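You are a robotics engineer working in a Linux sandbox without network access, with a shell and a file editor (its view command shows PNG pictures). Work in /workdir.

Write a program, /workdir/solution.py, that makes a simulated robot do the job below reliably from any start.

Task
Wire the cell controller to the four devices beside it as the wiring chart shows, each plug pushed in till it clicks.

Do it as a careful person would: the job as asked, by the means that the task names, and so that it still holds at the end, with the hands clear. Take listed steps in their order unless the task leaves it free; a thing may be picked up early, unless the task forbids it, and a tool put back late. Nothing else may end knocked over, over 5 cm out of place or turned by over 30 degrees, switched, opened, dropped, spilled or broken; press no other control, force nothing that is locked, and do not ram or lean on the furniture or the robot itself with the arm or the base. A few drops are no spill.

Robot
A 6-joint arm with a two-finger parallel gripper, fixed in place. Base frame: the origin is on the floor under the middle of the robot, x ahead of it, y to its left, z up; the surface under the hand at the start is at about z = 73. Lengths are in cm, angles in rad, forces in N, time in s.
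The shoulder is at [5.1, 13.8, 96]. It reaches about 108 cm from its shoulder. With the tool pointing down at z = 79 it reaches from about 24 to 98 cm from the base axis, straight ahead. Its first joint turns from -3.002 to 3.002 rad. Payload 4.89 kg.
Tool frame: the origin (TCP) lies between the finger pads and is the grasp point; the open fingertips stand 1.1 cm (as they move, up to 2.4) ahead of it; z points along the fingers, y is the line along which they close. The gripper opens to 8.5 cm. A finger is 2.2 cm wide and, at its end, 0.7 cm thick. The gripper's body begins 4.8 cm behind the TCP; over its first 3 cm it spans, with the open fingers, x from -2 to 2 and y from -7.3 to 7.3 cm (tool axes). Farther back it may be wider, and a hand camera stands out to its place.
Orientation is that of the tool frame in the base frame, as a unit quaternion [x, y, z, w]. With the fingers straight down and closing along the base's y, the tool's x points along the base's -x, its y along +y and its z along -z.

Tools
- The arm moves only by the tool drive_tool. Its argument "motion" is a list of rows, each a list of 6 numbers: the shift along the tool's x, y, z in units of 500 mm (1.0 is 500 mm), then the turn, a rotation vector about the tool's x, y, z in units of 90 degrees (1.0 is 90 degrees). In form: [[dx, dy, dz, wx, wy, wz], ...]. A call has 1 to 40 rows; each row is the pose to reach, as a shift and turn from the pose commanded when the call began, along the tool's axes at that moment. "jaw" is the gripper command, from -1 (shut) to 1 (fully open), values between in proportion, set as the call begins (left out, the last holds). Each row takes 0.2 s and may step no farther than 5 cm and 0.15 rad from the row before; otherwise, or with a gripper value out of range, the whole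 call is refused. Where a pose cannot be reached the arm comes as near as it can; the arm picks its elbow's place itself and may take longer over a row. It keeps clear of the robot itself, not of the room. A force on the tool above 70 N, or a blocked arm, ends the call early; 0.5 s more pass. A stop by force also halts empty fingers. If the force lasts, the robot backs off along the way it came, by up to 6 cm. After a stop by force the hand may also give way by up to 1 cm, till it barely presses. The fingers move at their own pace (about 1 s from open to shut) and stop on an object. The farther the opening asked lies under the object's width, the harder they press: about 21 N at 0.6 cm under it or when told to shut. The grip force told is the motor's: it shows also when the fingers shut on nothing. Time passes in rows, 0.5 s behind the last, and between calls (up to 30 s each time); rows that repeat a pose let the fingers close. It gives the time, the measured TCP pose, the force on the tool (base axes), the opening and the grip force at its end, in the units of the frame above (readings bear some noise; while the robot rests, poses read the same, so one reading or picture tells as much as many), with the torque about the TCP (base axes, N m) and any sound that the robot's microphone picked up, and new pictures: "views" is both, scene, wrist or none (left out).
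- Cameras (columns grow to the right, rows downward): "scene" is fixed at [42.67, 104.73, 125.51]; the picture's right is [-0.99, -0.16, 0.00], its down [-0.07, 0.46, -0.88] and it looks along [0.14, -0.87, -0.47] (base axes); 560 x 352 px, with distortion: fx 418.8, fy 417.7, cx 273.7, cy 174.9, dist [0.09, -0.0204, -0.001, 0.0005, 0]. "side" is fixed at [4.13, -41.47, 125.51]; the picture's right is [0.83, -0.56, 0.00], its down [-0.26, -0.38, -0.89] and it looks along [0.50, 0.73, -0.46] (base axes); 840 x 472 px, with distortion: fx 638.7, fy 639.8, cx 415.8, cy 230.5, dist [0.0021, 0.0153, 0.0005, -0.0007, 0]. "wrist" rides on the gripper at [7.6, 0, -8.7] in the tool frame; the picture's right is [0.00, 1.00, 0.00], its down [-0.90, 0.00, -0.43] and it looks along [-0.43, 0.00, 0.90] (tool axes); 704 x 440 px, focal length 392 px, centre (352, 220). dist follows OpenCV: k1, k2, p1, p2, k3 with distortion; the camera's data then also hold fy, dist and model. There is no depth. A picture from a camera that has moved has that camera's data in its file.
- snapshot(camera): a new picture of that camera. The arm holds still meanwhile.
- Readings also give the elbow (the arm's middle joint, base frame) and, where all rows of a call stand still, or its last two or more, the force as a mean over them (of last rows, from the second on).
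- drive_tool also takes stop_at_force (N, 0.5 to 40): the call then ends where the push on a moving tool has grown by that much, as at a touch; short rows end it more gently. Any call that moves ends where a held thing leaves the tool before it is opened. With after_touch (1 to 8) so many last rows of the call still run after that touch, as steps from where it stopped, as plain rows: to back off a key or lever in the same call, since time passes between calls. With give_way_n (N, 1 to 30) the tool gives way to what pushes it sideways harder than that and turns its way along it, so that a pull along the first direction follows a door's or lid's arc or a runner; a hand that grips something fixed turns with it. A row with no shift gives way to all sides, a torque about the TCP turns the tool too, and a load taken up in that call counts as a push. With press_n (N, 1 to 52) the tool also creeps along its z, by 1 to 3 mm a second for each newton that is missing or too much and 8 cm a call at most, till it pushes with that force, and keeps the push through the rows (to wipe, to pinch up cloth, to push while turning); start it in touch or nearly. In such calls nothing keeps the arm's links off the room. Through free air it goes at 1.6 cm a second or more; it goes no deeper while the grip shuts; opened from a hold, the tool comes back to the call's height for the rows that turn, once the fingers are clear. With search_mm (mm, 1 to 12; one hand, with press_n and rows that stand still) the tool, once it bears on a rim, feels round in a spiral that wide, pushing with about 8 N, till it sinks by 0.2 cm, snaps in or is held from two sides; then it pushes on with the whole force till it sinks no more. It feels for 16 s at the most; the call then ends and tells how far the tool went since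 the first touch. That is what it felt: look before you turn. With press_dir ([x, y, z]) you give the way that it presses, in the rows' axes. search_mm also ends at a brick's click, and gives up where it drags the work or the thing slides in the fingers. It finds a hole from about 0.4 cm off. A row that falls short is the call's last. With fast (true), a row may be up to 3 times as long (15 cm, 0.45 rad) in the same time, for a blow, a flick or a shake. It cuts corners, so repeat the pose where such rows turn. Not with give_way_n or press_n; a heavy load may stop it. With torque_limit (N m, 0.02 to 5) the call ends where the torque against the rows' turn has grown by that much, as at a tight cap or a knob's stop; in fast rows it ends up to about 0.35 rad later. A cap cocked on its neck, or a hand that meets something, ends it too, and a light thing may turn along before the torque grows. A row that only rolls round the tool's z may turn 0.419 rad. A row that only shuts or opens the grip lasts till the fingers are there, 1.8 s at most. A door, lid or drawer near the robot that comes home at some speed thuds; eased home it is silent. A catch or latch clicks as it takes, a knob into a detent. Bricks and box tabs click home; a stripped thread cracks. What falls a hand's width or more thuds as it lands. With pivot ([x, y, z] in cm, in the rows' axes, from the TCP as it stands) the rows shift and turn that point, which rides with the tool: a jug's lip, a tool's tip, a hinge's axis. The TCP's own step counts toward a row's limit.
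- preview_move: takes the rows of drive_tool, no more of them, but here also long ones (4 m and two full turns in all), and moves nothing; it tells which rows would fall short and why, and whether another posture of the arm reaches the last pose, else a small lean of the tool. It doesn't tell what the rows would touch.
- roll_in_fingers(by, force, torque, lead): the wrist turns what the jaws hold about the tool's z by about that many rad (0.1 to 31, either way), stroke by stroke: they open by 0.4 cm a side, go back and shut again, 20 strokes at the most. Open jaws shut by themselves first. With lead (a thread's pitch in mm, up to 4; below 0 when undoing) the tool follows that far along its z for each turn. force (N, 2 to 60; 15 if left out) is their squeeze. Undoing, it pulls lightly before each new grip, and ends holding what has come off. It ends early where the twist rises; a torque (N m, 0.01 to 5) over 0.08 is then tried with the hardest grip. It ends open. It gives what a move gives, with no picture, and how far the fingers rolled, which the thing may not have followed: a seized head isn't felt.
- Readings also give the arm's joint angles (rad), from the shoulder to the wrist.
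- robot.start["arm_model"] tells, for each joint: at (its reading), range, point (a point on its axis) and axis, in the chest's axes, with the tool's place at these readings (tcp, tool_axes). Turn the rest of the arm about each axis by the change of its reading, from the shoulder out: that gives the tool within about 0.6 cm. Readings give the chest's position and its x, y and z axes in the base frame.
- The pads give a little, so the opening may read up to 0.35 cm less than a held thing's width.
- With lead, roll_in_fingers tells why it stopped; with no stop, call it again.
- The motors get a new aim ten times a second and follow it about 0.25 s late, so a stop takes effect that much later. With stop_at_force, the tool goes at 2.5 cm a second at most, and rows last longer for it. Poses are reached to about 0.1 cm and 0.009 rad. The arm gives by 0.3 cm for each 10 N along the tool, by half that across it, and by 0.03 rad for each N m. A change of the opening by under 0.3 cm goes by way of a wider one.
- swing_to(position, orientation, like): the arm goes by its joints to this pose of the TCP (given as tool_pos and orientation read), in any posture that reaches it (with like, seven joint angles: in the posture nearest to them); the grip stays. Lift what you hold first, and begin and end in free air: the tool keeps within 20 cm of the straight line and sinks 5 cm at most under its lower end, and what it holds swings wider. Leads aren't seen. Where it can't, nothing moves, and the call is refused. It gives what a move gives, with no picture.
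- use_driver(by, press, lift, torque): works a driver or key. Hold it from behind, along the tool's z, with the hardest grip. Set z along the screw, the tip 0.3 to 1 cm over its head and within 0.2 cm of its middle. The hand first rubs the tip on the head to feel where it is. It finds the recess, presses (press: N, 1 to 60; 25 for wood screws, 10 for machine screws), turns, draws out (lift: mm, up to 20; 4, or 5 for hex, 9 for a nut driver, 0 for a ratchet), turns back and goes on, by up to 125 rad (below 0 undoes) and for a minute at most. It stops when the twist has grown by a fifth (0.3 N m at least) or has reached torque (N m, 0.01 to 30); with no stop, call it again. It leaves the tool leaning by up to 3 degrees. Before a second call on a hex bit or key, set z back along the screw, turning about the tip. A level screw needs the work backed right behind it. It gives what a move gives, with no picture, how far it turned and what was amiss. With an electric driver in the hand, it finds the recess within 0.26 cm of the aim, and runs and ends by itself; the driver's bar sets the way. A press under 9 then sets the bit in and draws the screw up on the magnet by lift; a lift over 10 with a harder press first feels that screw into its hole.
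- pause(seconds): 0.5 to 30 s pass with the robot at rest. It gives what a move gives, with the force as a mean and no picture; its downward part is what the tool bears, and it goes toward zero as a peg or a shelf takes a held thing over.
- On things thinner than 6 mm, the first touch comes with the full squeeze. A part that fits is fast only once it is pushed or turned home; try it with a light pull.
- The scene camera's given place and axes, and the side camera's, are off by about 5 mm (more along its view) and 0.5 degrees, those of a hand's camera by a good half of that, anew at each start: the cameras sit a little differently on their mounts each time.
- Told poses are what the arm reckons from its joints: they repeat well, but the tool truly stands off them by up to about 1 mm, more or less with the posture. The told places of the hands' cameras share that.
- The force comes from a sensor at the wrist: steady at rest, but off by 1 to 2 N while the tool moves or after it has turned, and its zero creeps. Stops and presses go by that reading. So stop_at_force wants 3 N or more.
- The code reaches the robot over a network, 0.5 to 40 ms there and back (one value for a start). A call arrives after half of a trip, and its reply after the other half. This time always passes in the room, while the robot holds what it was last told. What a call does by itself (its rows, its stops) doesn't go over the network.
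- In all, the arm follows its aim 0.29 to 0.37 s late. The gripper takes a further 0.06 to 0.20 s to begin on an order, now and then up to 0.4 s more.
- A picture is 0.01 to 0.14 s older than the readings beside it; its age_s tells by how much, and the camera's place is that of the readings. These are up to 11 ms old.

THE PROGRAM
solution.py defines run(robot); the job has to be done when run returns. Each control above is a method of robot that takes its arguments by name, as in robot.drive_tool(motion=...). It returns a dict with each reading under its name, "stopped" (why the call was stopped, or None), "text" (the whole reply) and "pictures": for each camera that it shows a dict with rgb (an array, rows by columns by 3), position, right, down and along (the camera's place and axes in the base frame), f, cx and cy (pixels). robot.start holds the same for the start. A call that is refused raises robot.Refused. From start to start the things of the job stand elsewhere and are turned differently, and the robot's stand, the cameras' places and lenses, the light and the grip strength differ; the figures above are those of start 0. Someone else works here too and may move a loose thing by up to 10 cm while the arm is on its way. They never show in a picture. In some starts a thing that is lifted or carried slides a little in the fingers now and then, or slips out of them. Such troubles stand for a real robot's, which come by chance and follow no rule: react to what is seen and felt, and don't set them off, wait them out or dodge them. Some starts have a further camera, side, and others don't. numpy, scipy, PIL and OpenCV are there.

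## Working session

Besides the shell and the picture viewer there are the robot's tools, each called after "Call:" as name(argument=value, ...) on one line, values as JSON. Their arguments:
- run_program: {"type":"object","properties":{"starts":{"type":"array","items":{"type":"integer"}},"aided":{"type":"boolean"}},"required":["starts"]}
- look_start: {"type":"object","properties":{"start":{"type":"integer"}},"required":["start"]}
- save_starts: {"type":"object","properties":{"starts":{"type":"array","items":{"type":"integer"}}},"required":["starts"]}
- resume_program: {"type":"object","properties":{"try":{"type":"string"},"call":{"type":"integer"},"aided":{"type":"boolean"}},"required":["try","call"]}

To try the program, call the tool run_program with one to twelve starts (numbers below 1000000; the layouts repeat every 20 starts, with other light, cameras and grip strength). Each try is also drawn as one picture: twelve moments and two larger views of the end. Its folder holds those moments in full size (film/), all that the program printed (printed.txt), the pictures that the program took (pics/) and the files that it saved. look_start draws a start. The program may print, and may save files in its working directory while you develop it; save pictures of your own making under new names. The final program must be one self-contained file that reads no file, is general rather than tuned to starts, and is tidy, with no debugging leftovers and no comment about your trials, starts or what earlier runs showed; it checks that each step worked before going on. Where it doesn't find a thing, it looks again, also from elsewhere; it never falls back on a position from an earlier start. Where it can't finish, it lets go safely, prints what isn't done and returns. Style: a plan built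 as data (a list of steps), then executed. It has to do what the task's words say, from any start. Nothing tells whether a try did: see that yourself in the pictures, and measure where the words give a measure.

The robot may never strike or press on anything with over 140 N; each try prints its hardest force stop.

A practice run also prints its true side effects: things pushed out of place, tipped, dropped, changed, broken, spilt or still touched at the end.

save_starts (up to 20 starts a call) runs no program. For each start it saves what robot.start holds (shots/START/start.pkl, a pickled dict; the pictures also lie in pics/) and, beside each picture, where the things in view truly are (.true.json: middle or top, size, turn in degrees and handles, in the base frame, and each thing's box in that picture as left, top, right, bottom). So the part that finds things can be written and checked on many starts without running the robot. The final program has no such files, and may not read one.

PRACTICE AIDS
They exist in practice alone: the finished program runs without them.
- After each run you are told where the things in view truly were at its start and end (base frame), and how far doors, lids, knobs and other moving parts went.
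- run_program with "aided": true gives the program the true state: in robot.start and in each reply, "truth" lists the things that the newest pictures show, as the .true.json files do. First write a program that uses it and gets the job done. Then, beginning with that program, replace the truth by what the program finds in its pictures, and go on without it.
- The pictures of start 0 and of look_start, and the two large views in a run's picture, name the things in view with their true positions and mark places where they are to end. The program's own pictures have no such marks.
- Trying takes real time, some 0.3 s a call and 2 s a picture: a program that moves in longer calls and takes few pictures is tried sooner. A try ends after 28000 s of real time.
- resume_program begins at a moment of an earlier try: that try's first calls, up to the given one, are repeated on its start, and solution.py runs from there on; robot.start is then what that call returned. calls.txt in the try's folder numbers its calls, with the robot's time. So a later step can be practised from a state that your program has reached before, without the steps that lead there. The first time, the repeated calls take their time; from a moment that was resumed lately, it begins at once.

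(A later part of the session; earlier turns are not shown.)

Call:
run_program(starts=[0])

```text
start 0: the program ran to its end; ended at 26 s after 16 calls; force stops 0; side effects: none; picture: runs/002_start0/film.png
truly, at the start (base frame, cm): blue lead middle [41.9, 46.2, 73.3]; blue plug middle [52.4, 51.3, 73.7], turned -75.0 degrees; blue plug middle [53.5, 47.0, 73.7], turned -75.0 degrees; green lead middle [52.9, 55.1, 73.3]; green plug middle [63.1, 51.5, 73.7], turned -106.0 degrees; green plug middle [61.8, 47.3, 73.7], turned -106.0 degrees; red lead middle [44.5, 39.5, 73.3]; red plug middle [55.7, 42.3, 73.7], turned -87.0 degrees; red plug middle [55.9, 37.9, 73.7], turned -87.0 degrees; orange lead middle [52.2, 25.7, 73.4]; orange plug middle [63.5, 24.1, 73.7], turned -107.0 degrees; orange plug middle [62.2, 19.9, 73.7], turned -109.0 degrees; black lead middle [48.3, 32.2, 73.4]; black plug middle [60.0, 33.4, 73.7], turned -94.0 degrees; black plug middle [59.5, 29.2, 73.7], turned -94.0 degrees; purple lead middle [52.4, -7.8, 73.3]
truly, at the end (base frame, cm): blue lead middle [41.9, 46.2, 73.3]; blue plug middle [52.4, 51.3, 73.7], turned -75.0 degrees; blue plug middle [53.5, 47.0, 73.7], turned -75.0 degrees; green lead middle [52.9, 55.1, 73.3]; green plug middle [63.1, 51.5, 73.7], turned -106.0 degrees; green plug middle [61.8, 47.3, 73.7], turned -106.0 degrees; red lead middle [44.5, 39.5, 73.3]; red plug middle [55.7, 42.3, 73.7], turned -87.0 degrees; red plug middle [55.9, 37.9, 73.7], turned -87.0 degrees; orange lead middle [52.2, 25.7, 73.4]; orange plug middle [63.5, 24.1, 73.7], turned -107.0 degrees; orange plug middle [62.2, 19.9, 73.7], turned -109.0 degrees; black lead middle [48.3, 32.2, 73.4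]; black plug middle [60.0, 33.4, 73.7], turned -94.0 degrees; black plug middle [59.5, 29.2, 73.7], turned -94.0 degrees; purple lead middle [52.4, -7.8, 73.3]
1.934, 1.471, 0.387]
elbow: [32.5, 12.01, 126.99]
joints allow a turn about the tool's z of: [2.618, -3.316]
chest position: [0.0, 0.0, 95.99]
chest axes: [[1.0, 0.0001, 0.0], [-0.0001, 1.0, 0.0], [0.0, 0.0, 1.0]]
go [60 49 79] 3 real 1.79
t: 22.6
tool_pos: [60.1, 48.84, 79.01]
orientation: [0.0, 0.992, -0.001, -0.129]
contact_force: [0.1, -0.2, -0.7]
wrist_torque: [0.04, 0.05, -0.03]
grip_width: 8.52
grip_force: 0.1
joint angles: [0.508, 0.866, 0.0, 1.208, 1.845, 1.447, 0.494]
elbow: [33.89, 16.29, 123.59]
joints allow a turn about the tool's z of: [2.443, -3.491]
chest position: [0.0, 0.0, 95.99]
chest axes: [[1.0, 0.0, 0.0], [0.0, 1.0, 0.0], [0.0, 0.0, 1.0]]
go [55 49 85] 3 real 1.37
t: 24.0
tool_pos: [55.03, 49.07, 85.04]
orientation: [0.0, 1.0, 0.0, -0.003]
contact_force: [0.2, 0.1, -0.1]
wrist_torque: [0.0, 0.04, -0.01]
grip_width: 2.16
grip_force: 0.0
joint angles: [0.59, 0.63, 0.0, 1.508, 2.135, 1.569, 0.592]
elbow: [26.39, 14.5, 130.3]
joints allow a turn about the tool's z of: [2.443, -3.665]
chest position: [0.0, 0.0, 95.99]
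chest axes: [[1.0, 0.0001, 0.0], [-0.0001, 1.0, 0.0], [0.0, 0.0, 1.0]]
go [55 49 85] 1 real 2.67
t: 26.3
tool_pos: [54.9, 49.06, 85.03]
orientation: [0.0, 1.0, 0.001, 0.002]
contact_force: [0.3, 0.1, 0.1]
wrist_torque: [-0.01, 0.05, -0.01]
grip_width: 0.0
grip_force: 16.8
joint angles: [0.592, 0.627, 0.0, 1.517, 2.147, 1.573, 0.593]
elbow: [26.32, 14.51, 130.41]
joints allow a turn about the tool's z of: [2.443, -3.665]
chest position: [0.0, 0.0, 95.99]
chest axes: [[1.0, 0.0, 0.0], [0.0, 1.0, 0.0], [0.0, 0.0, 1.0]]
{'stopped': None, 'text': "t: 26.3\ntool_pos: [54.9, 49.06, 85.03]\norientation: [0.0, 1.0, 0.001, 0.002]\ncontact_force: [0.3, 0.1, 0.1]\nwrist_torque: [-0.01, 0.05, -0.01]\ngrip_width: 0.0\ngrip_force: 16.8\njoint angles: [0.592, 0.627, 0.0, 1.517, 2.147, 1.573, 0.593]\nelbow: [26.32, 14.51, 130.41]\njoints allow a turn about the tool's z of: [2.443, -3.665]\nchest position: [0.0, 0.0, 95.99]\nchest axes: [[1.0, 0.0, 0.0], [0.0, 1.0, 0.0], [0.0, 0.0, 1.0]]", 't': 26.3, 'tool_pos': [54.9, 49.06, 85.03], 'orientation': [0.0, 1.0, 0.001, 0.002], 'contact_force': [0.3, 0.1, 0.1], 'wrist_torque': [-0.01, 0.05, -0.01], 'grip_width': 0.0, 'grip_force': 16.8, 'joint angles': [0.592, 0.627, 0.0, 1.517, 2.147, 1.573, 0.593], 'elbow': [26.32, 14.51, 130.41], "joints allow a turn about the tool's z of": [2.443, -3.665], 'chest position': [0.0, 0.0, 95.99], 'chest axes': [[1.0, 0.0, 0.0], [0.0, 1.0, 0.0], [0.0, 0.0, 1.0]]}
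```

```bash
cd /workdir; ls runs/002_start0 runs/002_start0/pics runs/002_start0/film; cat runs/002_start0/calls.txt; grep -E "^go|tool_pos|orientation|^t:" runs/002_start0/printed.txt | paste - - - - | head -20
cat > tile.py <<'E'
import sys, cv2, numpy as np
def tile(files, out, cols=2, scale=1.0):
    ims=[]
    for f in files:
        im=cv2.imread(f) if isinstance(f,str) else f
        if scale!=1: im=cv2.resize(im,None,fx=scale,fy=scale,interpolation=cv2.INTER_CUBIC if scale>1 else cv2.INTER_AREA)
        if isinstance(f,str): cv2.putText(im,f.split('/')[-1][:9],(4,16),0,0.55,(0,0,255),2)
        ims.append(im)
    h=max(i.shape[0] for i in ims); w=max(i.shape[1] for i in ims)
    ims=[np.pad(i,((0,h-i.shape[0]),(0,w-i.shape[1]),(0,0))) for i in ims]
    while len(ims)%cols: ims.append(np.zeros_like(ims[0]))
    cv2.imwrite(out,np.vstack([np.hstack(ims[i:i+cols]) for i in range(0,len(ims),cols)]))
if __name__=='__main__':
    tile(sys.argv[4:],sys.argv[1],int(sys.argv[2]),float(sys.argv[3]))
E
P=runs/002_start0/pics; python3 tile.py v/a.png 2 1 $(ls $P/*wrist.png | sed -n 2,9p); python3 tile.py v/b.png 2 1 $(ls $P/*wrist.png | sed -n 10,17p)
```

```text
runs/002_start0:
calls.txt
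film
film.png
pics
printed.txt
solution.py

runs/002_start0/film:
00_0s.png
01_6s.png
02_6s.png
03_12s.png
04_12s.png
05_18s.png
06_18s.png
07_24s.png
08_24s.png
09_26s.png
10_26s.png
11_26s.png

runs/002_start0/pics:
000_scene.json
000_scene.png
000_side.json
000_side.png
000_wrist.json
000_wrist.png
001_wrist.json
001_wrist.png
002_wrist.json
002_wrist.png
003_wrist.json
003_wrist.png
005_wrist.json
005_wrist.png
006_wrist.json
006_wrist.png
007_wrist.json
007_wrist.png
008_wrist.json
008_wrist.png
010_wrist.json
010_wrist.png
011_wrist.json
011_wrist.png
012_wrist.json
012_wrist.png
013_wrist.json
013_wrist.png
015_wrist.json
015_wrist.png
016_wrist.json
016_wrist.png
017_wrist.json
017_wrist.png
018_wrist.json
018_wrist.png
020_scene.json
020_scene.png
020_wrist.json
020_wrist.png
1 1.9 s drive_tool
2 3.7 s drive_tool
3 6.2 s drive_tool
4 7.6 s drive_tool
5 9.1 s drive_tool
6 10.7 s drive_tool
7 12.2 s drive_tool
8 13.6 s drive_tool
9 14.8 s drive_tool
10 16.3 s drive_tool
11 17.9 s drive_tool
12 19.1 s drive_tool
13 20.5 s drive_tool
14 22.6 s drive_tool
15 24.0 s drive_tool
16 26.3 s drive_tool
go [ 62  25 112] 6 real 1.88	t: 1.9	tool_pos: [61.95, 25.03, 111.99]	orientation: [0.001, 0.954, -0.001, 0.3]
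go [ 58  25 100] 6 real 2.25	t: 3.7	tool_pos: [58.1, 24.95, 99.98]	orientation: [-0.001, 1.0, 0.0, 0.003]
go [62 50 83] 9 real 2.11	t: 6.2	tool_pos: [61.87, 50.09, 82.96]	orientation: [0.0, 0.977, -0.002, 0.214]
go [62 38 83] 4 real 1.79	t: 7.6	tool_pos: [62.04, 37.91, 82.95]	orientation: [-0.001, 0.976, 0.004, 0.217]
go [62 24 83] 4 real 1.59	t: 9.1	tool_pos: [61.96, 24.09, 83.08]	orientation: [0.002, 0.977, 0.0, 0.215]
go [62  8 83] 5 real 1.68	t: 10.7	tool_pos: [62.01, 7.93, 83.11]	orientation: [0.0, 0.976, -0.002, 0.219]
go [62 -5 83] 4 real 1.62	t: 12.2	tool_pos: [62.02, -5.03, 82.91]	orientation: [0.0, 0.977, 0.002, 0.215]
go [62 -5 88] 4 real 1.69	t: 13.6	tool_pos: [62.0, -4.9, 88.01]	orientation: [0.0, 1.0, 0.0, 0.001]
go [60 -3 79] 3 real 1.37	t: 14.8	tool_pos: [60.01, -3.08, 78.99]	orientation: [0.0, 0.991, -0.002, -0.131]
go [60  8 79] 4 real 1.49	t: 16.3	tool_pos: [59.97, 8.06, 79.01]	orientation: [0.0, 0.991, -0.003, -0.131]
go [60 22 79] 4 real 1.73	t: 17.9	tool_pos: [60.05, 22.0, 79.05]	orientation: [-0.001, 0.991, 0.002, -0.132]
go [60 31 79] 3 real 1.53	t: 19.1	tool_pos: [59.95, 31.0, 79.08]	orientation: [-0.001, 0.992, 0.002, -0.129]
go [60 40 79] 3 real 1.48	t: 20.5	tool_pos: [60.06, 40.02, 78.97]	orientation: [0.0, 0.992, -0.001, -0.129]
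go [60 49 79] 3 real 1.79	t: 22.6	tool_pos: [60.1, 48.84, 79.01]	orientation: [0.0, 0.992, -0.001, -0.129]
go [55 49 85] 3 real 1.37	t: 24.0	tool_pos: [55.03, 49.07, 85.04]	orientation: [0.0, 1.0, 0.0, -0.003]
go [55 49 85] 1 real 2.67	t: 26.3	tool_pos: [54.9, 49.06, 85.03]	orientation: [0.0, 1.0, 0.001, 0.002]
{'stopped': None, 'text': "t: 26.3\ntool_pos: [54.9, 49.06, 85.03]\norientation: [0.0, 1.0, 0.001, 0.002]\ncontact_force: [0.3, 0.1, 0.1]\nwrist_torque: [-0.01, 0.05, -0.01]\ngrip_width: 0.0\ngrip_force: 16.8\njoint angles: [0.592, 0.627, 0.0, 1.517, 2.147, 1.573, 0.593]\nelbow: [26.32, 14.51, 130.41]\njoints allow a turn about the tool's z of: [2.443, -3.665]\nchest position: [0.0, 0.0, 95.99]\nchest axes: [[1.0, 0.0, 0.0], [0.0, 1.0, 0.0], [0.0, 0.0, 1.0]]", 't': 26.3, 'tool_pos': [54.9, 49.06, 85.03], 'orientation': [0.0, 1.0, 0.001, 0.002], 'contact_force': [0.3, 0.1, 0.1], 'wrist_torque': [-0.01, 0.05, -0.01], 'grip_width': 0.0, 'grip_force': 16.8, 'joint angles': [0.592, 0.627, 0.0, 1.517, 2.147, 1.573, 0.593], 'elbow': [26.32, 14.51, 130.41], "joints allow a turn about the tool's z of": [2.443, -3.665], 'chest position': [0.0, 0.0, 95.99], 'chest axes': [[1.0, 0.0, 0.0], [0.0, 1.0, 0.0], [0.0, 0.0, 1.0]]}			
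```

View /workdir/v/a.png

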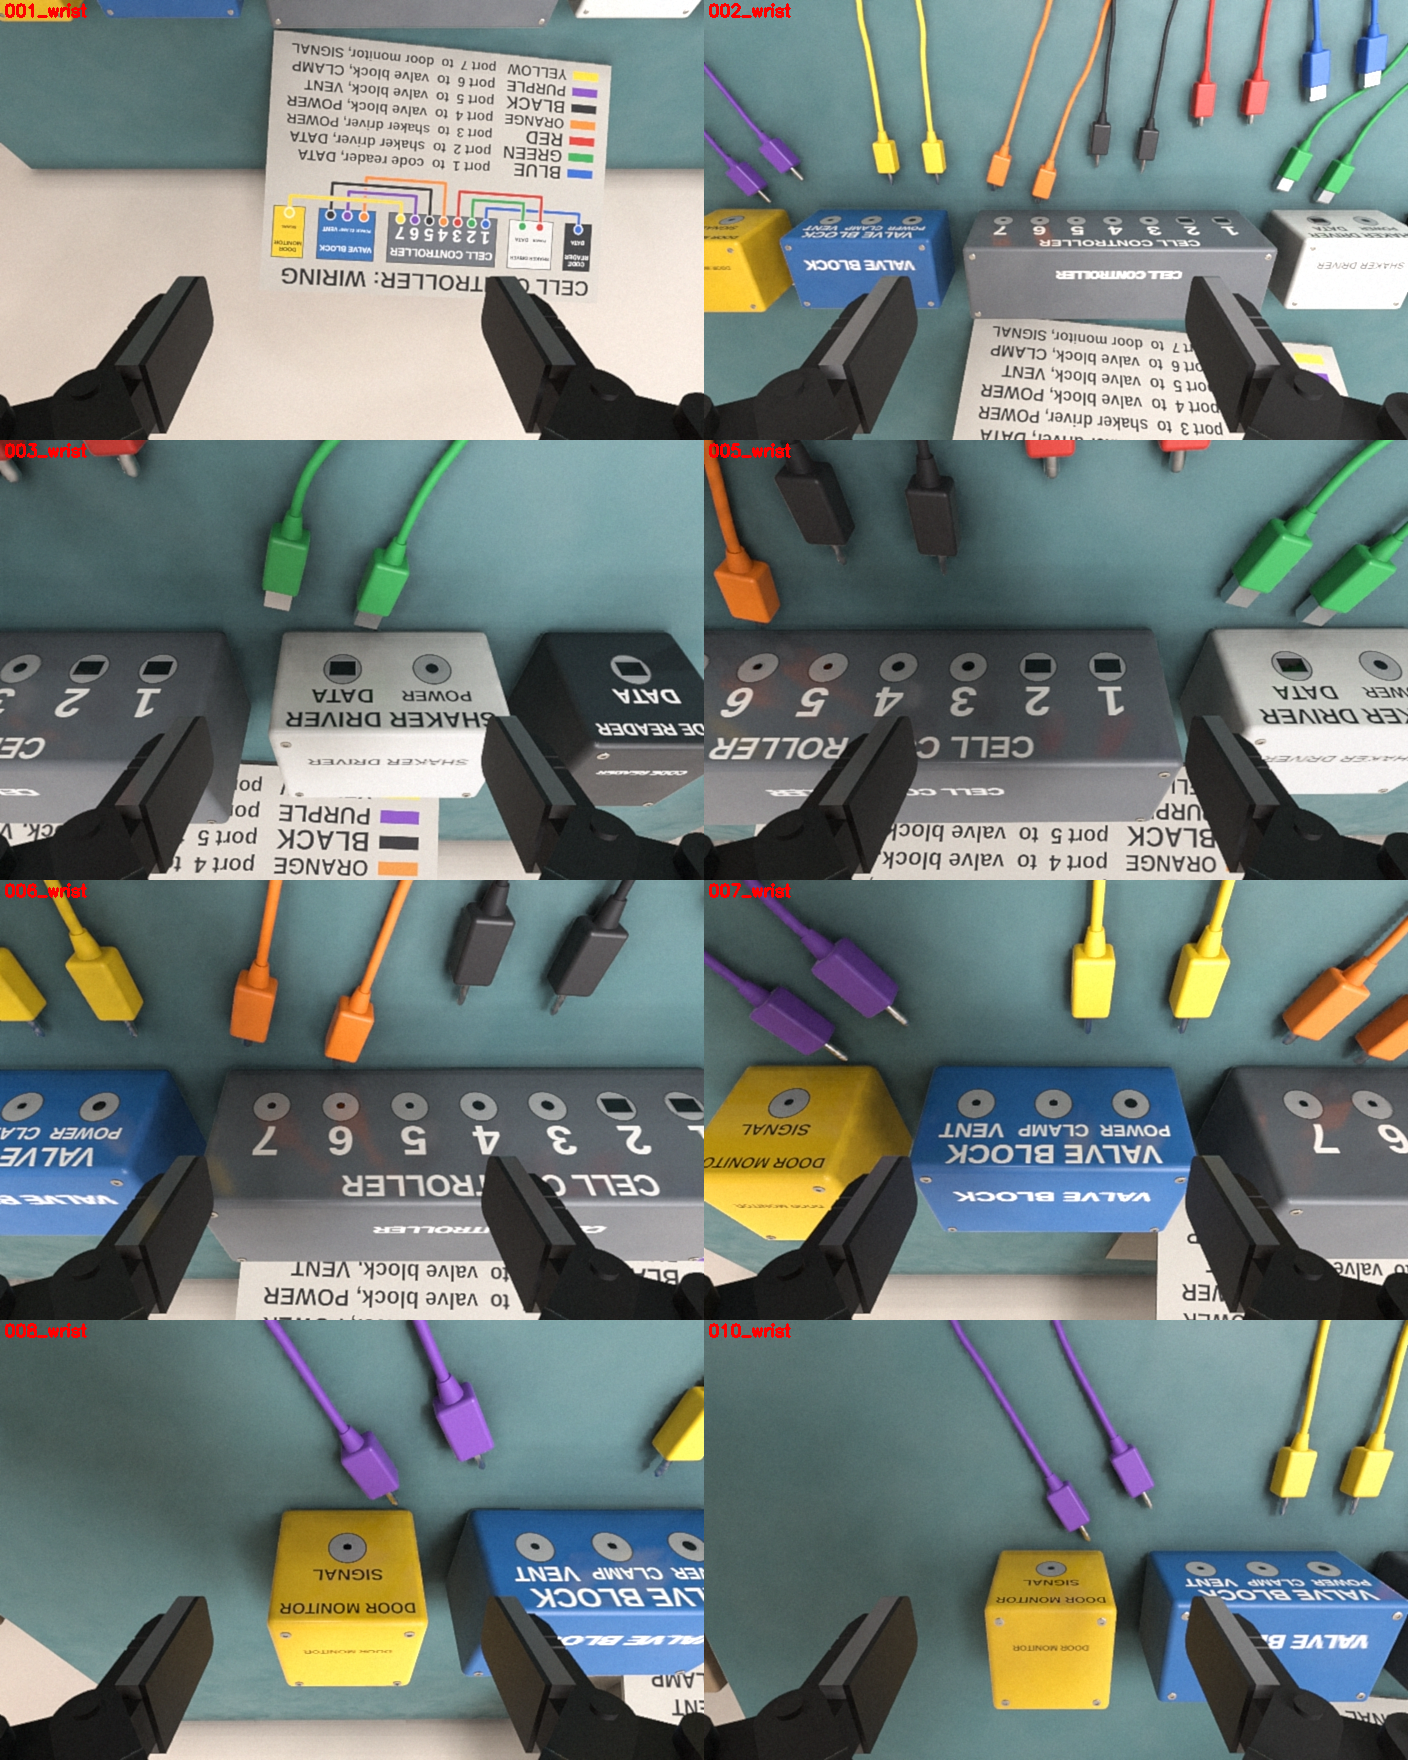

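View /workdir/v/b.png

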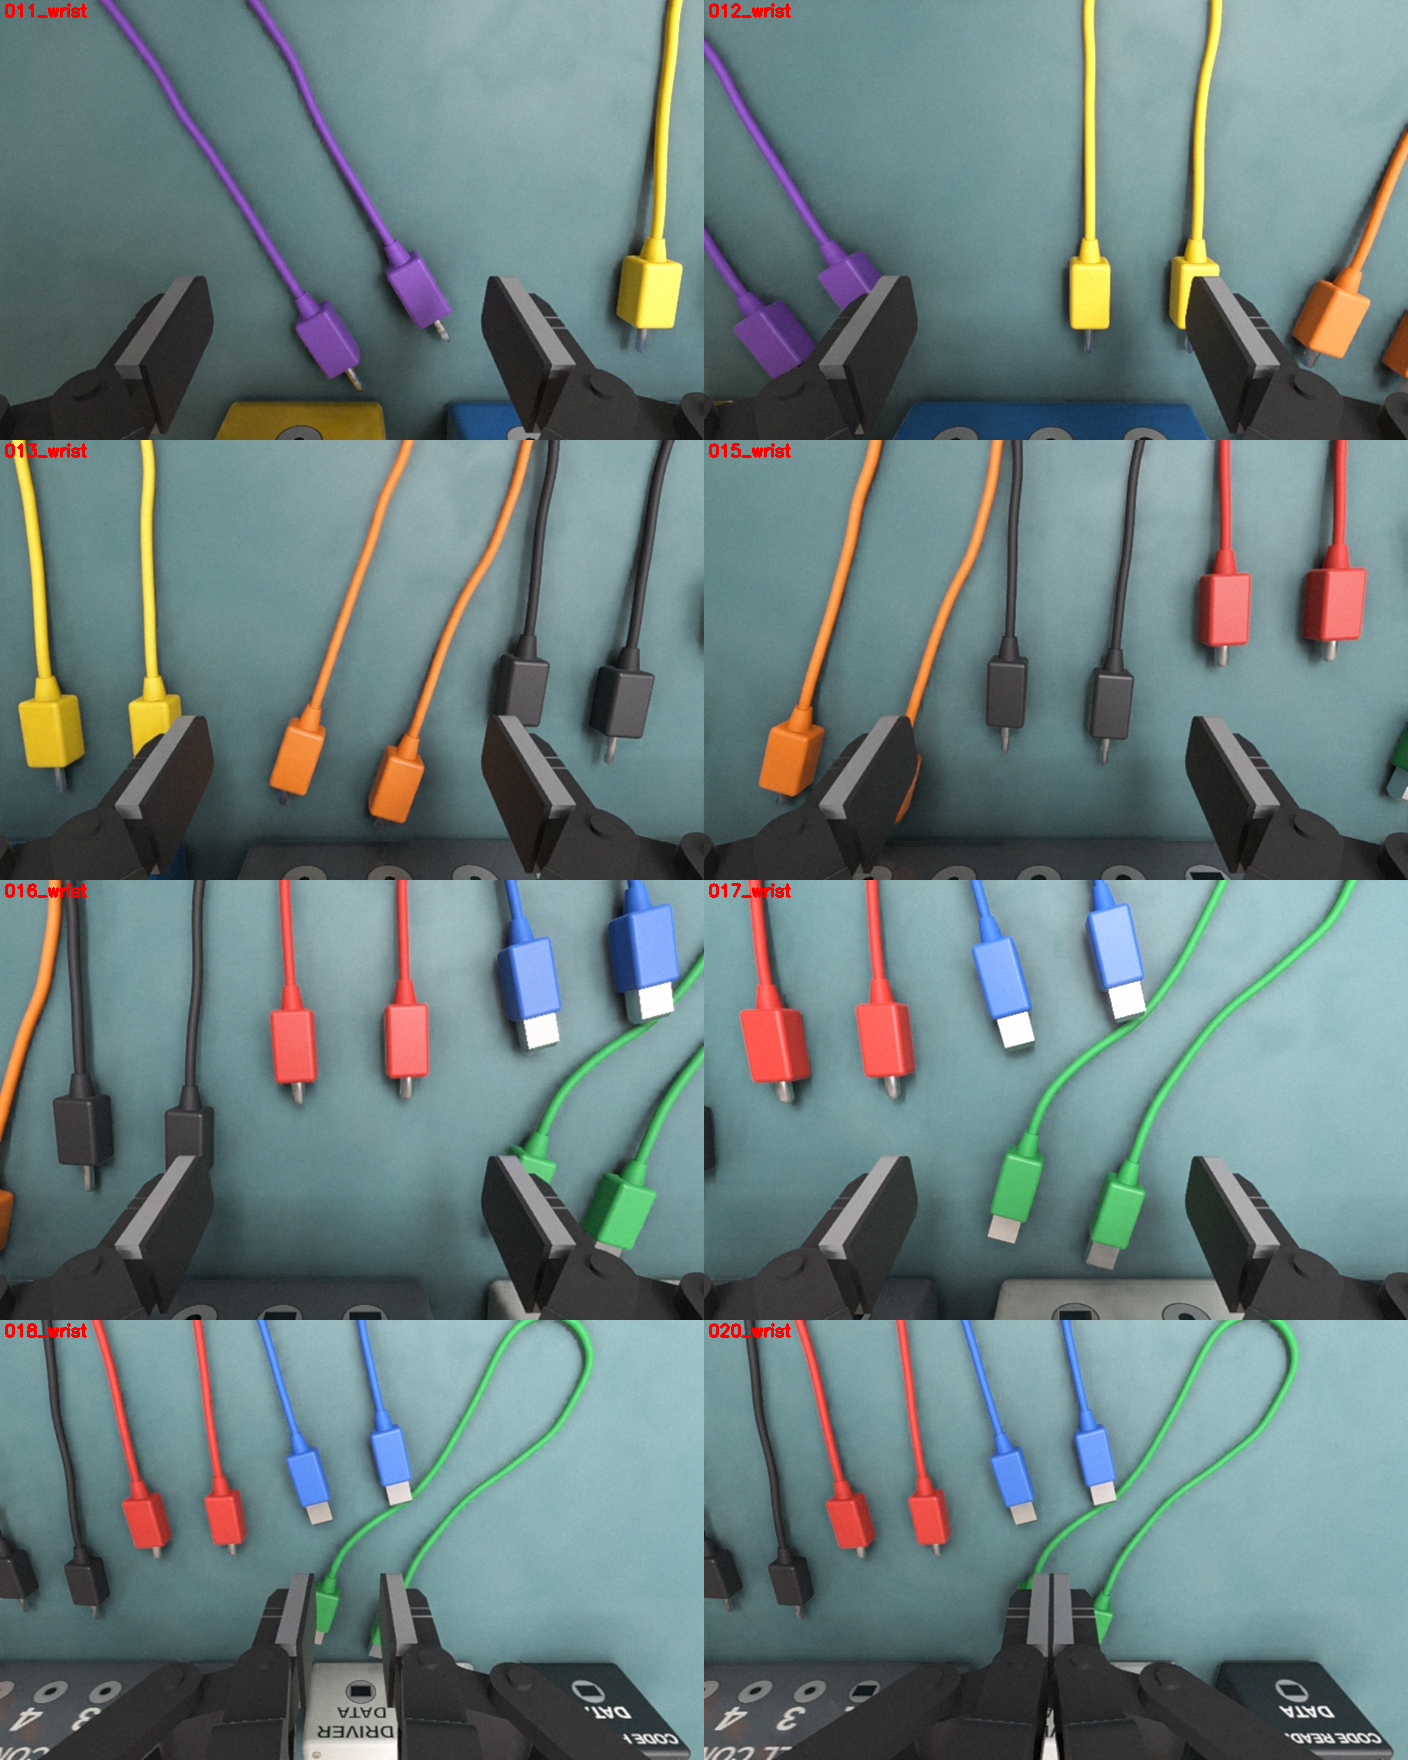

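```bash
cd /workdir; P=runs/002_start0/pics; python3 - <<'E'
import cv2,numpy as np
from tile import tile
P='runs/002_start0/pics/'
def c(n,x,y,w=176,h=110): return cv2.resize(cv2.imread(P+n+'_wrist.png')[y:y+h,x:x+w],None,fx=4,fy=4,interpolation=cv2.INTER_CUBIC)
tile([c('003',295,175),c('005',240,175),c('007',260,175),c('008',270,180),c('016',255,115),c('017',260,65),c('011',290,280),c('015',260,220)],'v/a.png',2)
E
```

```text
(no output)
```

View /workdir/v/a.png

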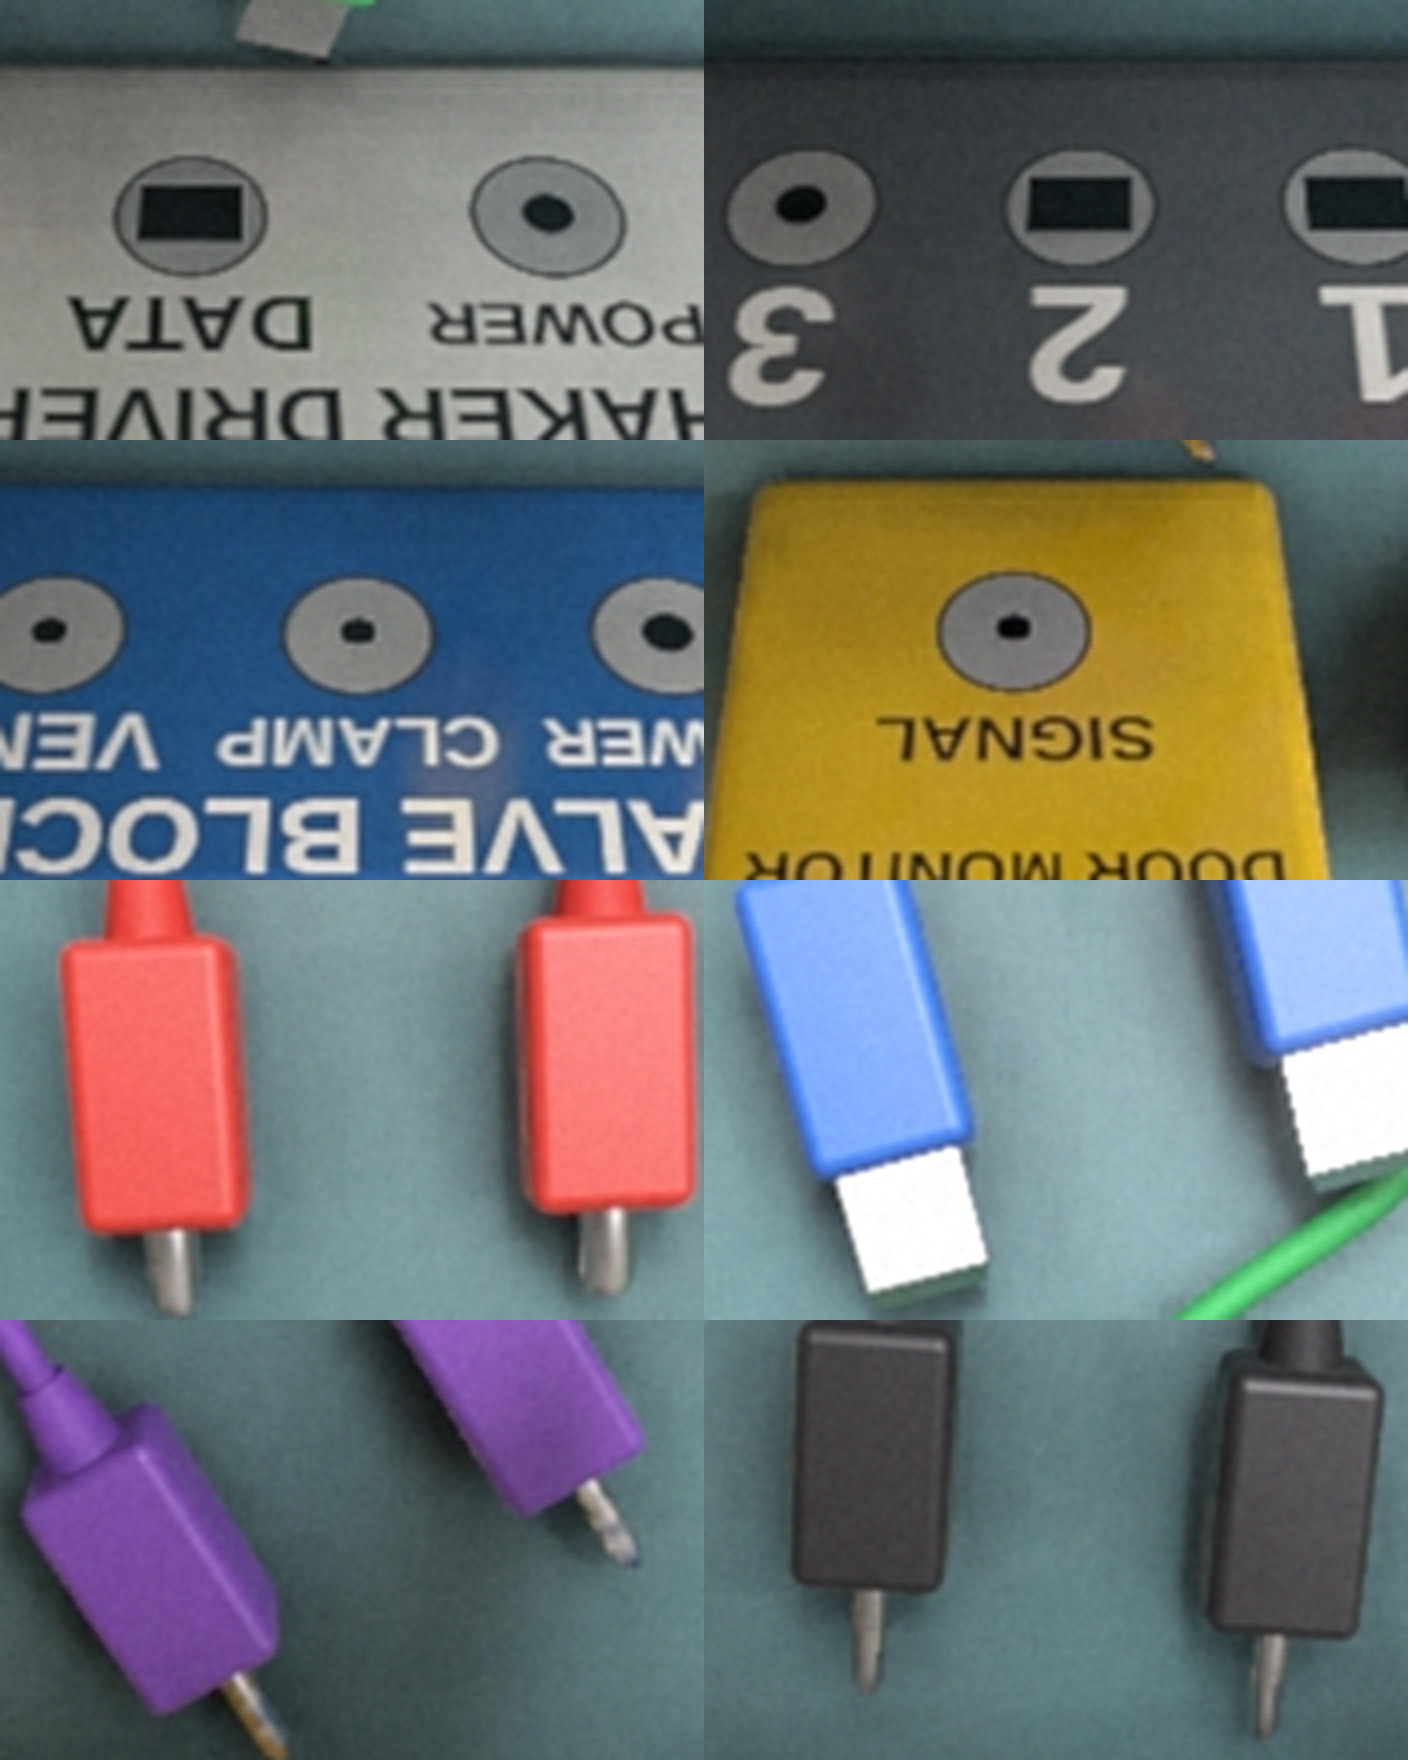

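```bash
cd /workdir; cat > dev.py <<'E'
import json, cv2, numpy as np, glob
def load(path):
    path=path.replace('.png','')
    d=json.load(open(path+'.json'))
    for k in ('position','right','down','along','dist'):
        if k in d: d[k]=np.array(d[k],float)
    d['rgb']=cv2.imread(path+'.png')[:,:,::-1].copy()
    return d
def proj(c,P):
    P=np.asarray(P,float); q=(P-c['position'])@np.stack([c['right'],c['down'],c['along']],1)
    return np.stack([c['f']*q[...,0]/q[...,2]+c['cx'],c['f']*q[...,1]/q[...,2]+c['cy']],-1)
def ray(c,uv):
    d=c['along']+(uv[0]-c['cx'])/c['f']*c['right']+(uv[1]-c['cy'])/c['f']*c['down']; return d/np.linalg.norm(d)
def tri(obs):
    A=np.zeros((3,3));b=np.zeros(3)
    for c,uv in obs:
        d=ray(c,uv);M=np.eye(3)-np.outer(d,d);A+=M;b+=M@c['position']
    X=np.linalg.solve(A,b); return X,[np.round(proj(c,X)-uv,1).tolist() for c,uv in obs]
def rect(c,o,u,v,w,h,s):
    a,b=np.meshgrid(np.arange(int(w*s))/s,np.arange(int(h*s))/s)
    P=np.array(o)+a[...,None]*np.array(u)+b[...,None]*np.array(v)
    m=proj(c,P).astype(np.float32)
    return cv2.remap(c['rgb'],m[...,0],m[...,1],cv2.INTER_CUBIC)
E
python3 - <<'E'
from dev import *
P='runs/002_start0/pics/'
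C={n:load(P+n+'_wrist') for n in ['000','002','003','005','006','007','008','010','018']}
def hole(c,uv):
    g=cv2.cvtColor(c['rgb'],cv2.COLOR_RGB2GRAY).astype(float)
    x,y=uv
    for i in range(3):
        x0,y0=int(round(x)),int(round(y)); r=8
        w=g[y0-r:y0+r+1,x0-r:x0+r+1]; t=(w.min()+np.percentile(w,90))/2
        m=np.clip(t-w,0,None); yy,xx=np.mgrid[-r:r+1,-r:r+1]
        x=x0+(m*xx).sum()/m.sum();y=y0+(m*yy).sum()/m.sum()
    return np.array([x,y])
S={'c3':[('003',(20,228)),('005',(264,226)),('006',(547,226))],
'c4':[('005',(194,226)),('006',(478,226))],
'c5':[('005',(124,226)),('006',(409,226))],
'c6':[('005',(54,226)),('006',(340,226)),('007',(668,223))],
'c7':[('006',(271,226)),('007',(599,223))],
'vp':[('006',(99,226)),('007',(426,223)),('008',(688,226))],
'vc':[('006',(21,226)),('007',(349,223)),('008',(611,226))],
'vv':[('007',(272,223)),('008',(534,226))],
'd':[('007',(85,223)),('008',(347,226))],
'sp':[('003',(432,228)),('005',(677,225))],
}
for k,o in S.items():
    print(k,*tri([(C[n],hole(C[n],uv)) for n,uv in o]))
E
```

```text
c3 [66.43910898 33.68146085 75.61567734] [[0.2, 0.3], [-0.3, -0.1], [0.1, -0.2]]
c4 [66.44895157 30.28242337 75.62200487] [[-0.0, 0.1], [-0.0, -0.1]]
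c5 [66.43430831 26.88037873 75.6321078 ] [[-0.0, 0.2], [-0.0, -0.2]]
c6 [66.46343023 23.46265176 75.59855751] [[0.2, -0.0], [-0.3, -0.3], [0.3, 0.3]]
c7 [66.47447678 20.07695496 75.59715076] [[-0.0, -0.3], [0.0, 0.3]]
vp [66.42211691 11.56390845 75.62931478] [[0.1, -0.6], [-0.1, -0.2], [0.1, 0.8]]
vc [66.4088259   7.76577659 75.64075769] [[0.1, -0.6], [-0.1, -0.1], [0.1, 0.8]]
vv [66.39831548  3.97659929 75.64096202] [[-0.0, -0.4], [0.0, 0.4]]
d [66.3602441  -5.19784212 75.68354013] [[-0.0, -0.4], [0.0, 0.5]]
sp [66.47924532 54.01209466 75.55272958] [[-0.0, 0.1], [0.1, -0.0]]
```

```bash
cd /workdir; python3 - <<'E'
from dev import *
from tile import tile
P='runs/002_start0/pics/'
ims=[]
for n,y0 in [('003',68),('005',50),('006',36),('007',20),('008',8)]:
    c=load(P+n+'_wrist')
    im=rect(c,[66.44,y0,82],[0,-1,0],[0,0,-1],28,10,50)[:,:,::-1].copy()
    for k in range(28):
        cv2.line(im,(k*50,490),(k*50,500),(0,0,255),1); cv2.putText(im,str(y0-k),(k*50-8,485),0,0.4,(0,0,255),1)
    for k in range(10):
        cv2.line(im,(0,k*50),(10,k*50),(0,0,255),1); cv2.putText(im,str(82-k),(12,k*50+4),0,0.4,(0,0,255),1)
    ims.append(im)
tile(ims,'v/a.png',1,0.8)
E
```

```text
(no output)
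```

View /workdir/v/a.png

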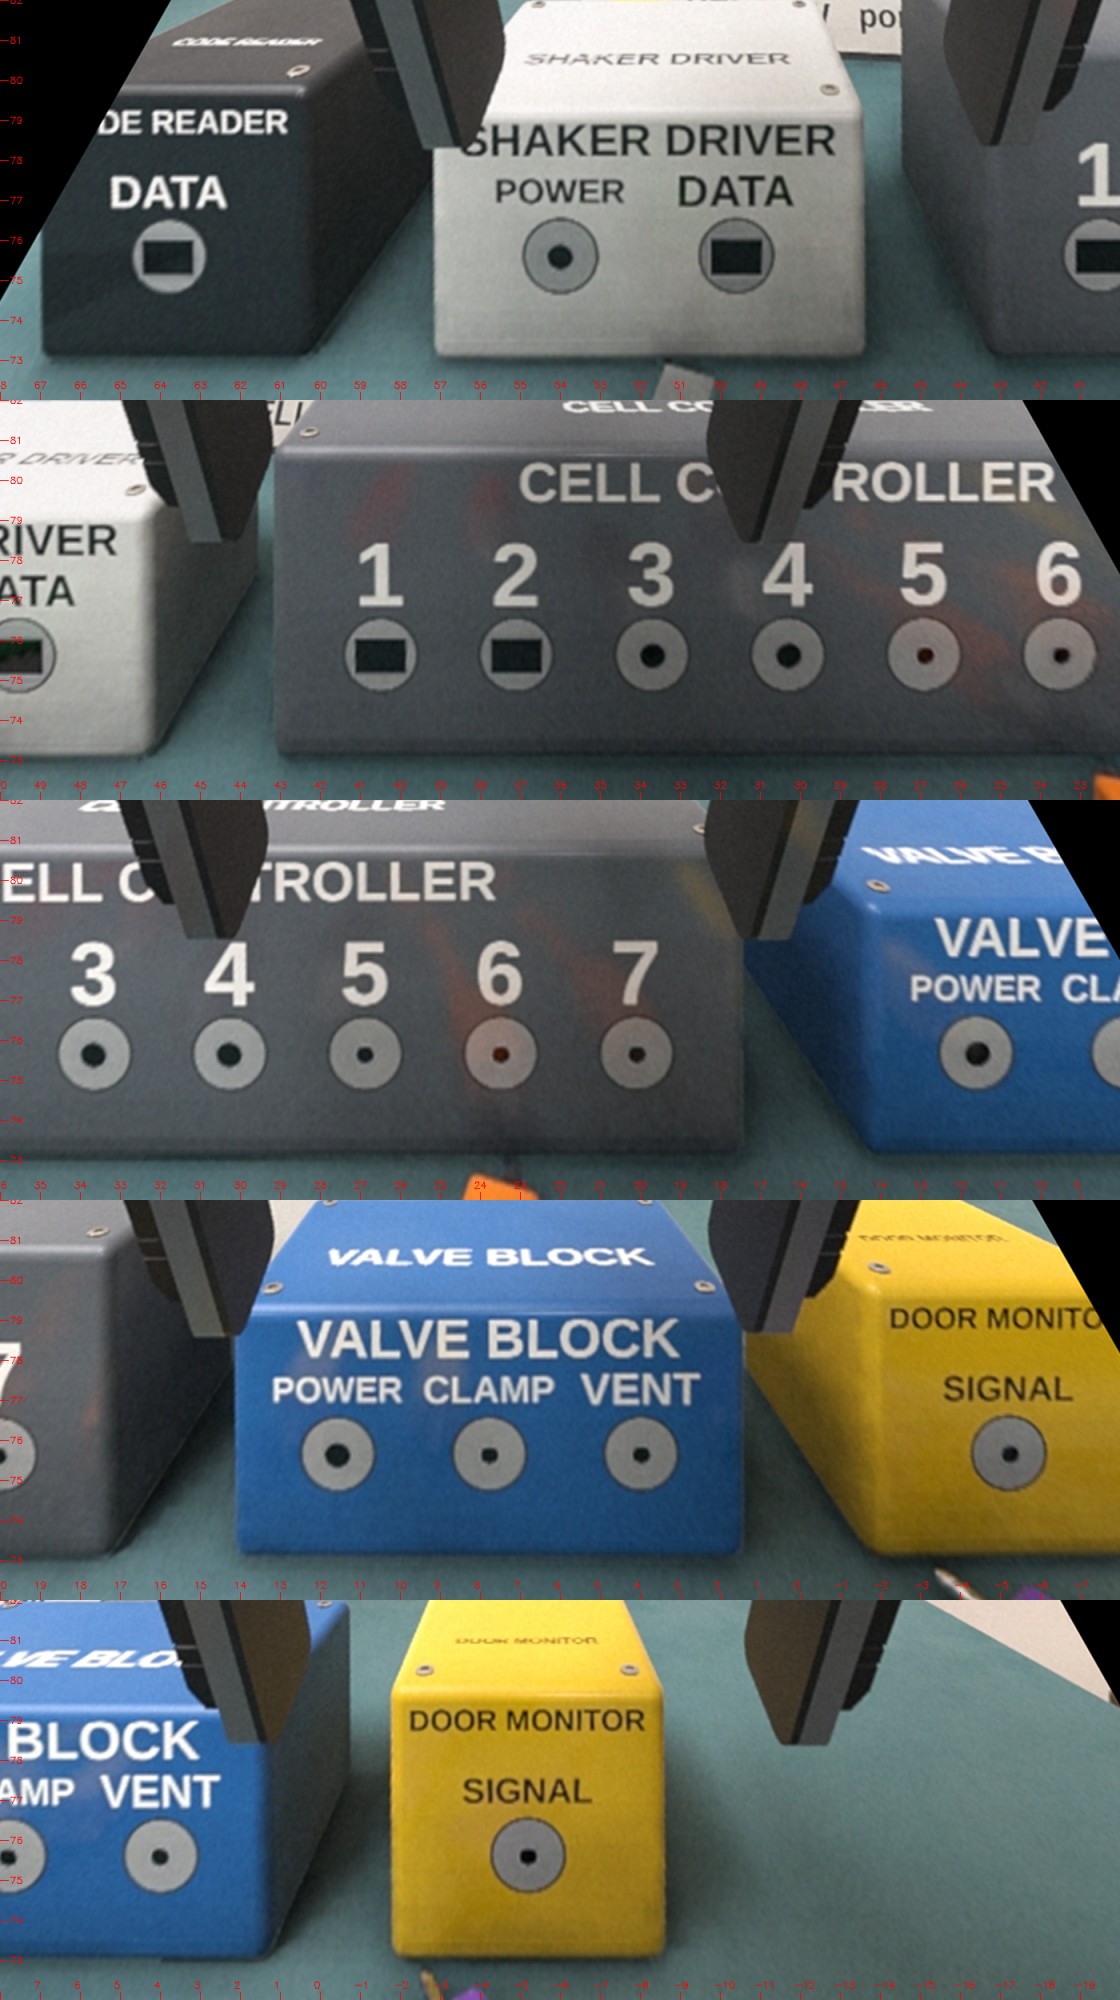

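```bash
cd /workdir; python3 - <<'E'
from dev import *
from tile import tile
P='runs/002_start0/pics/'
ims=[]
for n,cen,yaw in [('017',(53.5,47.0),15),('016',(55.7,42.3),3),('015',(60.0,33.4),-4)]:
  for z in (74.4,73.7):
    c=load(P+n+'_wrist'); a=np.radians(yaw); u=np.array([np.cos(a),np.sin(a),0]); v=np.array([u[1],-u[0],0])
    im=rect(c,np.array([*cen,z])-4*u-1.5*v,u,v,8,3,100)[:,:,::-1].copy()
    for k in range(17):
        cv2.line(im,(k*50,280),(k*50,300),(0,0,255),1); cv2.putText(im,str(k/2-4),(k*50-12,275),0,0.4,(0,0,255),1)
    for k in range(7):
        cv2.line(im,(0,k*50),(20,k*50),(0,0,255),1)
    ims.append(im)
tile(ims,'v/a.png',2,1)
E
```

```text
(no output)
```

View /workdir/v/a.png

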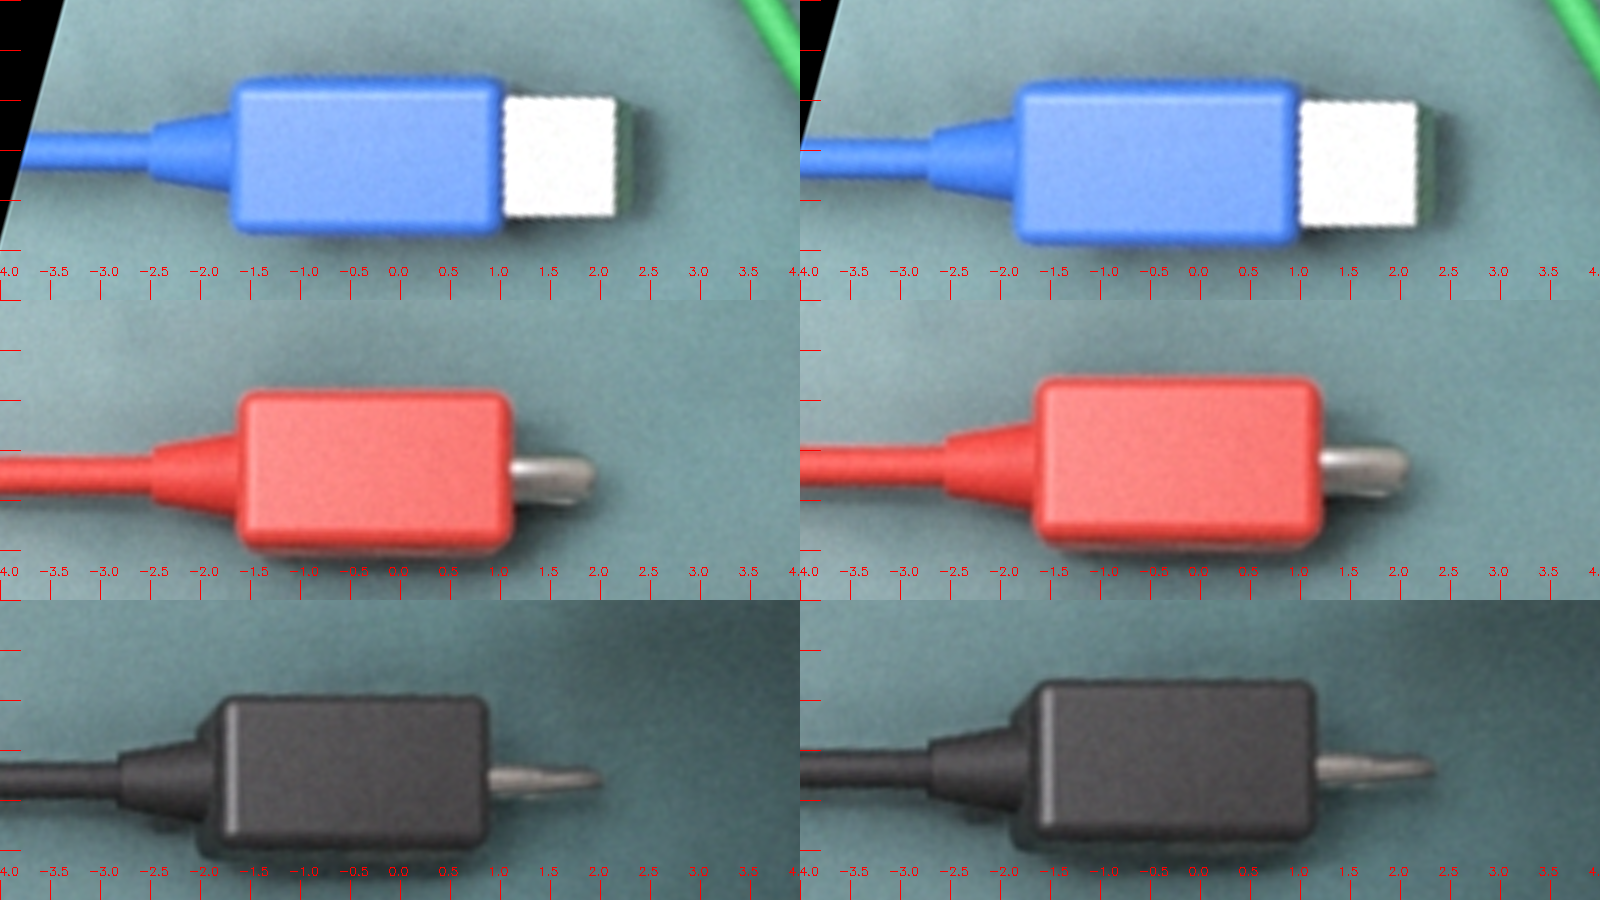

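```bash
cd /workdir; cat > exp_base.py <<'E'
import numpy as np, time
from scipy.spatial.transform import Rotation as Rot
d = np.radians
def orient(yaw, tilt):
    R0 = np.diag([-1., 1., -1.])
    return Rot.from_euler('z', yaw).as_matrix() @ Rot.from_euler('y', -tilt).as_matrix() @ R0
def jaw(w): return w / 4.25 - 1
class Arm:
    def __init__(s, robot):
        s.r = robot; s.last = robot.start; s.p, s.R = s.pose(); s.n = 0
    def pose(s):
        return np.array(s.last['tool_pos']), Rot.from_quat(s.last['orientation']).as_matrix()
    def show(s, tag):
        s.n += 1
        L = s.last; p, R = s.pose()
        extra = [l for l in L['text'].split('\n') if not l.startswith(('t:', 'tool_pos', 'orientation', 'contact_force:', 'wrist_torque', 'grip_', 'joint', 'elbow', 'chest'))]
        print(s.n, tag, 't', L['t'], 'p', L['tool_pos'], 'err', np.round(p - s.p, 2), np.round(Rot.from_matrix(R @ s.R.T).as_rotvec(), 3), 'F', L['contact_force'], 'T', L['wrist_torque'], 'g', L['grip_width'], L['grip_force'], extra, 'real %.1f' % (time.time() - s.t))
    def go(s, p, R=None, step=3.5, hold=0, **kw):
        R = s.R if R is None else R
        p0, R0 = s.p, s.R
        dd = R0.T @ (np.array(p) - p0); w = Rot.from_matrix(R0.T @ R).as_rotvec()
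        n = int(max(np.linalg.norm(dd) / step, np.linalg.norm(w) / 0.11)) + 1
        rows = [list(dd * k / n / 50) + list(w * k / n / (np.pi / 2)) for k in range(1, n + 1)]
        rows += [rows[-1]] * hold
        s.t = time.time()
        s.last = s.r.drive_tool(motion=rows, **kw)
        s.p, s.R = np.array(p, float), R
        s.show('go')
        if s.last['stopped'] or 'press_n' in kw: s.p, s.R = s.pose()
        return s.last
    def pause(s, t=0.5):
        s.t = time.time(); s.last = s.r.pause(seconds=t); s.show('pause')
E
cat exp_base.py > solution.py; cat >> solution.py <<'E'
def run(robot):
    a = Arm(robot)
    T = d(20)
    def grasp(c, yaw, off):
        u = np.array([np.cos(yaw), np.sin(yaw), 0]); R = orient(yaw, T)
        body = np.array([*c, 73.7]) + off * u
        tip = body - 0.3 * u + [0, 0, -0.15]
        tcp = tip - 2.35 * R[:, 2]
        a.go(tcp + [0, 0, 4], R, jaw=jaw(3.2), views='wrist')
        a.pause()
        a.go(tcp, R, step=1, stop_at_force=6, views='wrist')
        a.go(tcp, R, jaw=-1, views='wrist')
        a.go(tcp + [0, 0, 2.5], R, step=1, views='both')
        return R.T @ (body - tcp)
    def insert(hold, y, L):
        R = orient(0, T)
        body = np.array([66.44 - 1.4 - L - 0.6, y, 75.6])
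        a.go(body - R @ hold + [-2, 0, 0.5], R, step=1.5, views='wrist')
        a.go(body - R @ hold, R, step=1, hold=2, views='wrist')
        for k in range(12):
            r = a.go(a.p + [0.2, 0, 0], hold=2, views='wrist' if k % 3 == 2 else 'none')
            if abs(r['contact_force'][0]) > 15: break
        a.go(a.p, jaw=jaw(2.6), views='wrist')
        a.go(a.p + [-1, 0, 8], views='both')
    h = grasp((53.5, 47.0), d(15), -0.2)
    insert(h, 40.48, 1.3)
    a.go([55, 45, 92], orient(0, d(-10)), jaw=1, views='wrist')
E
```

```text
(no output)
```

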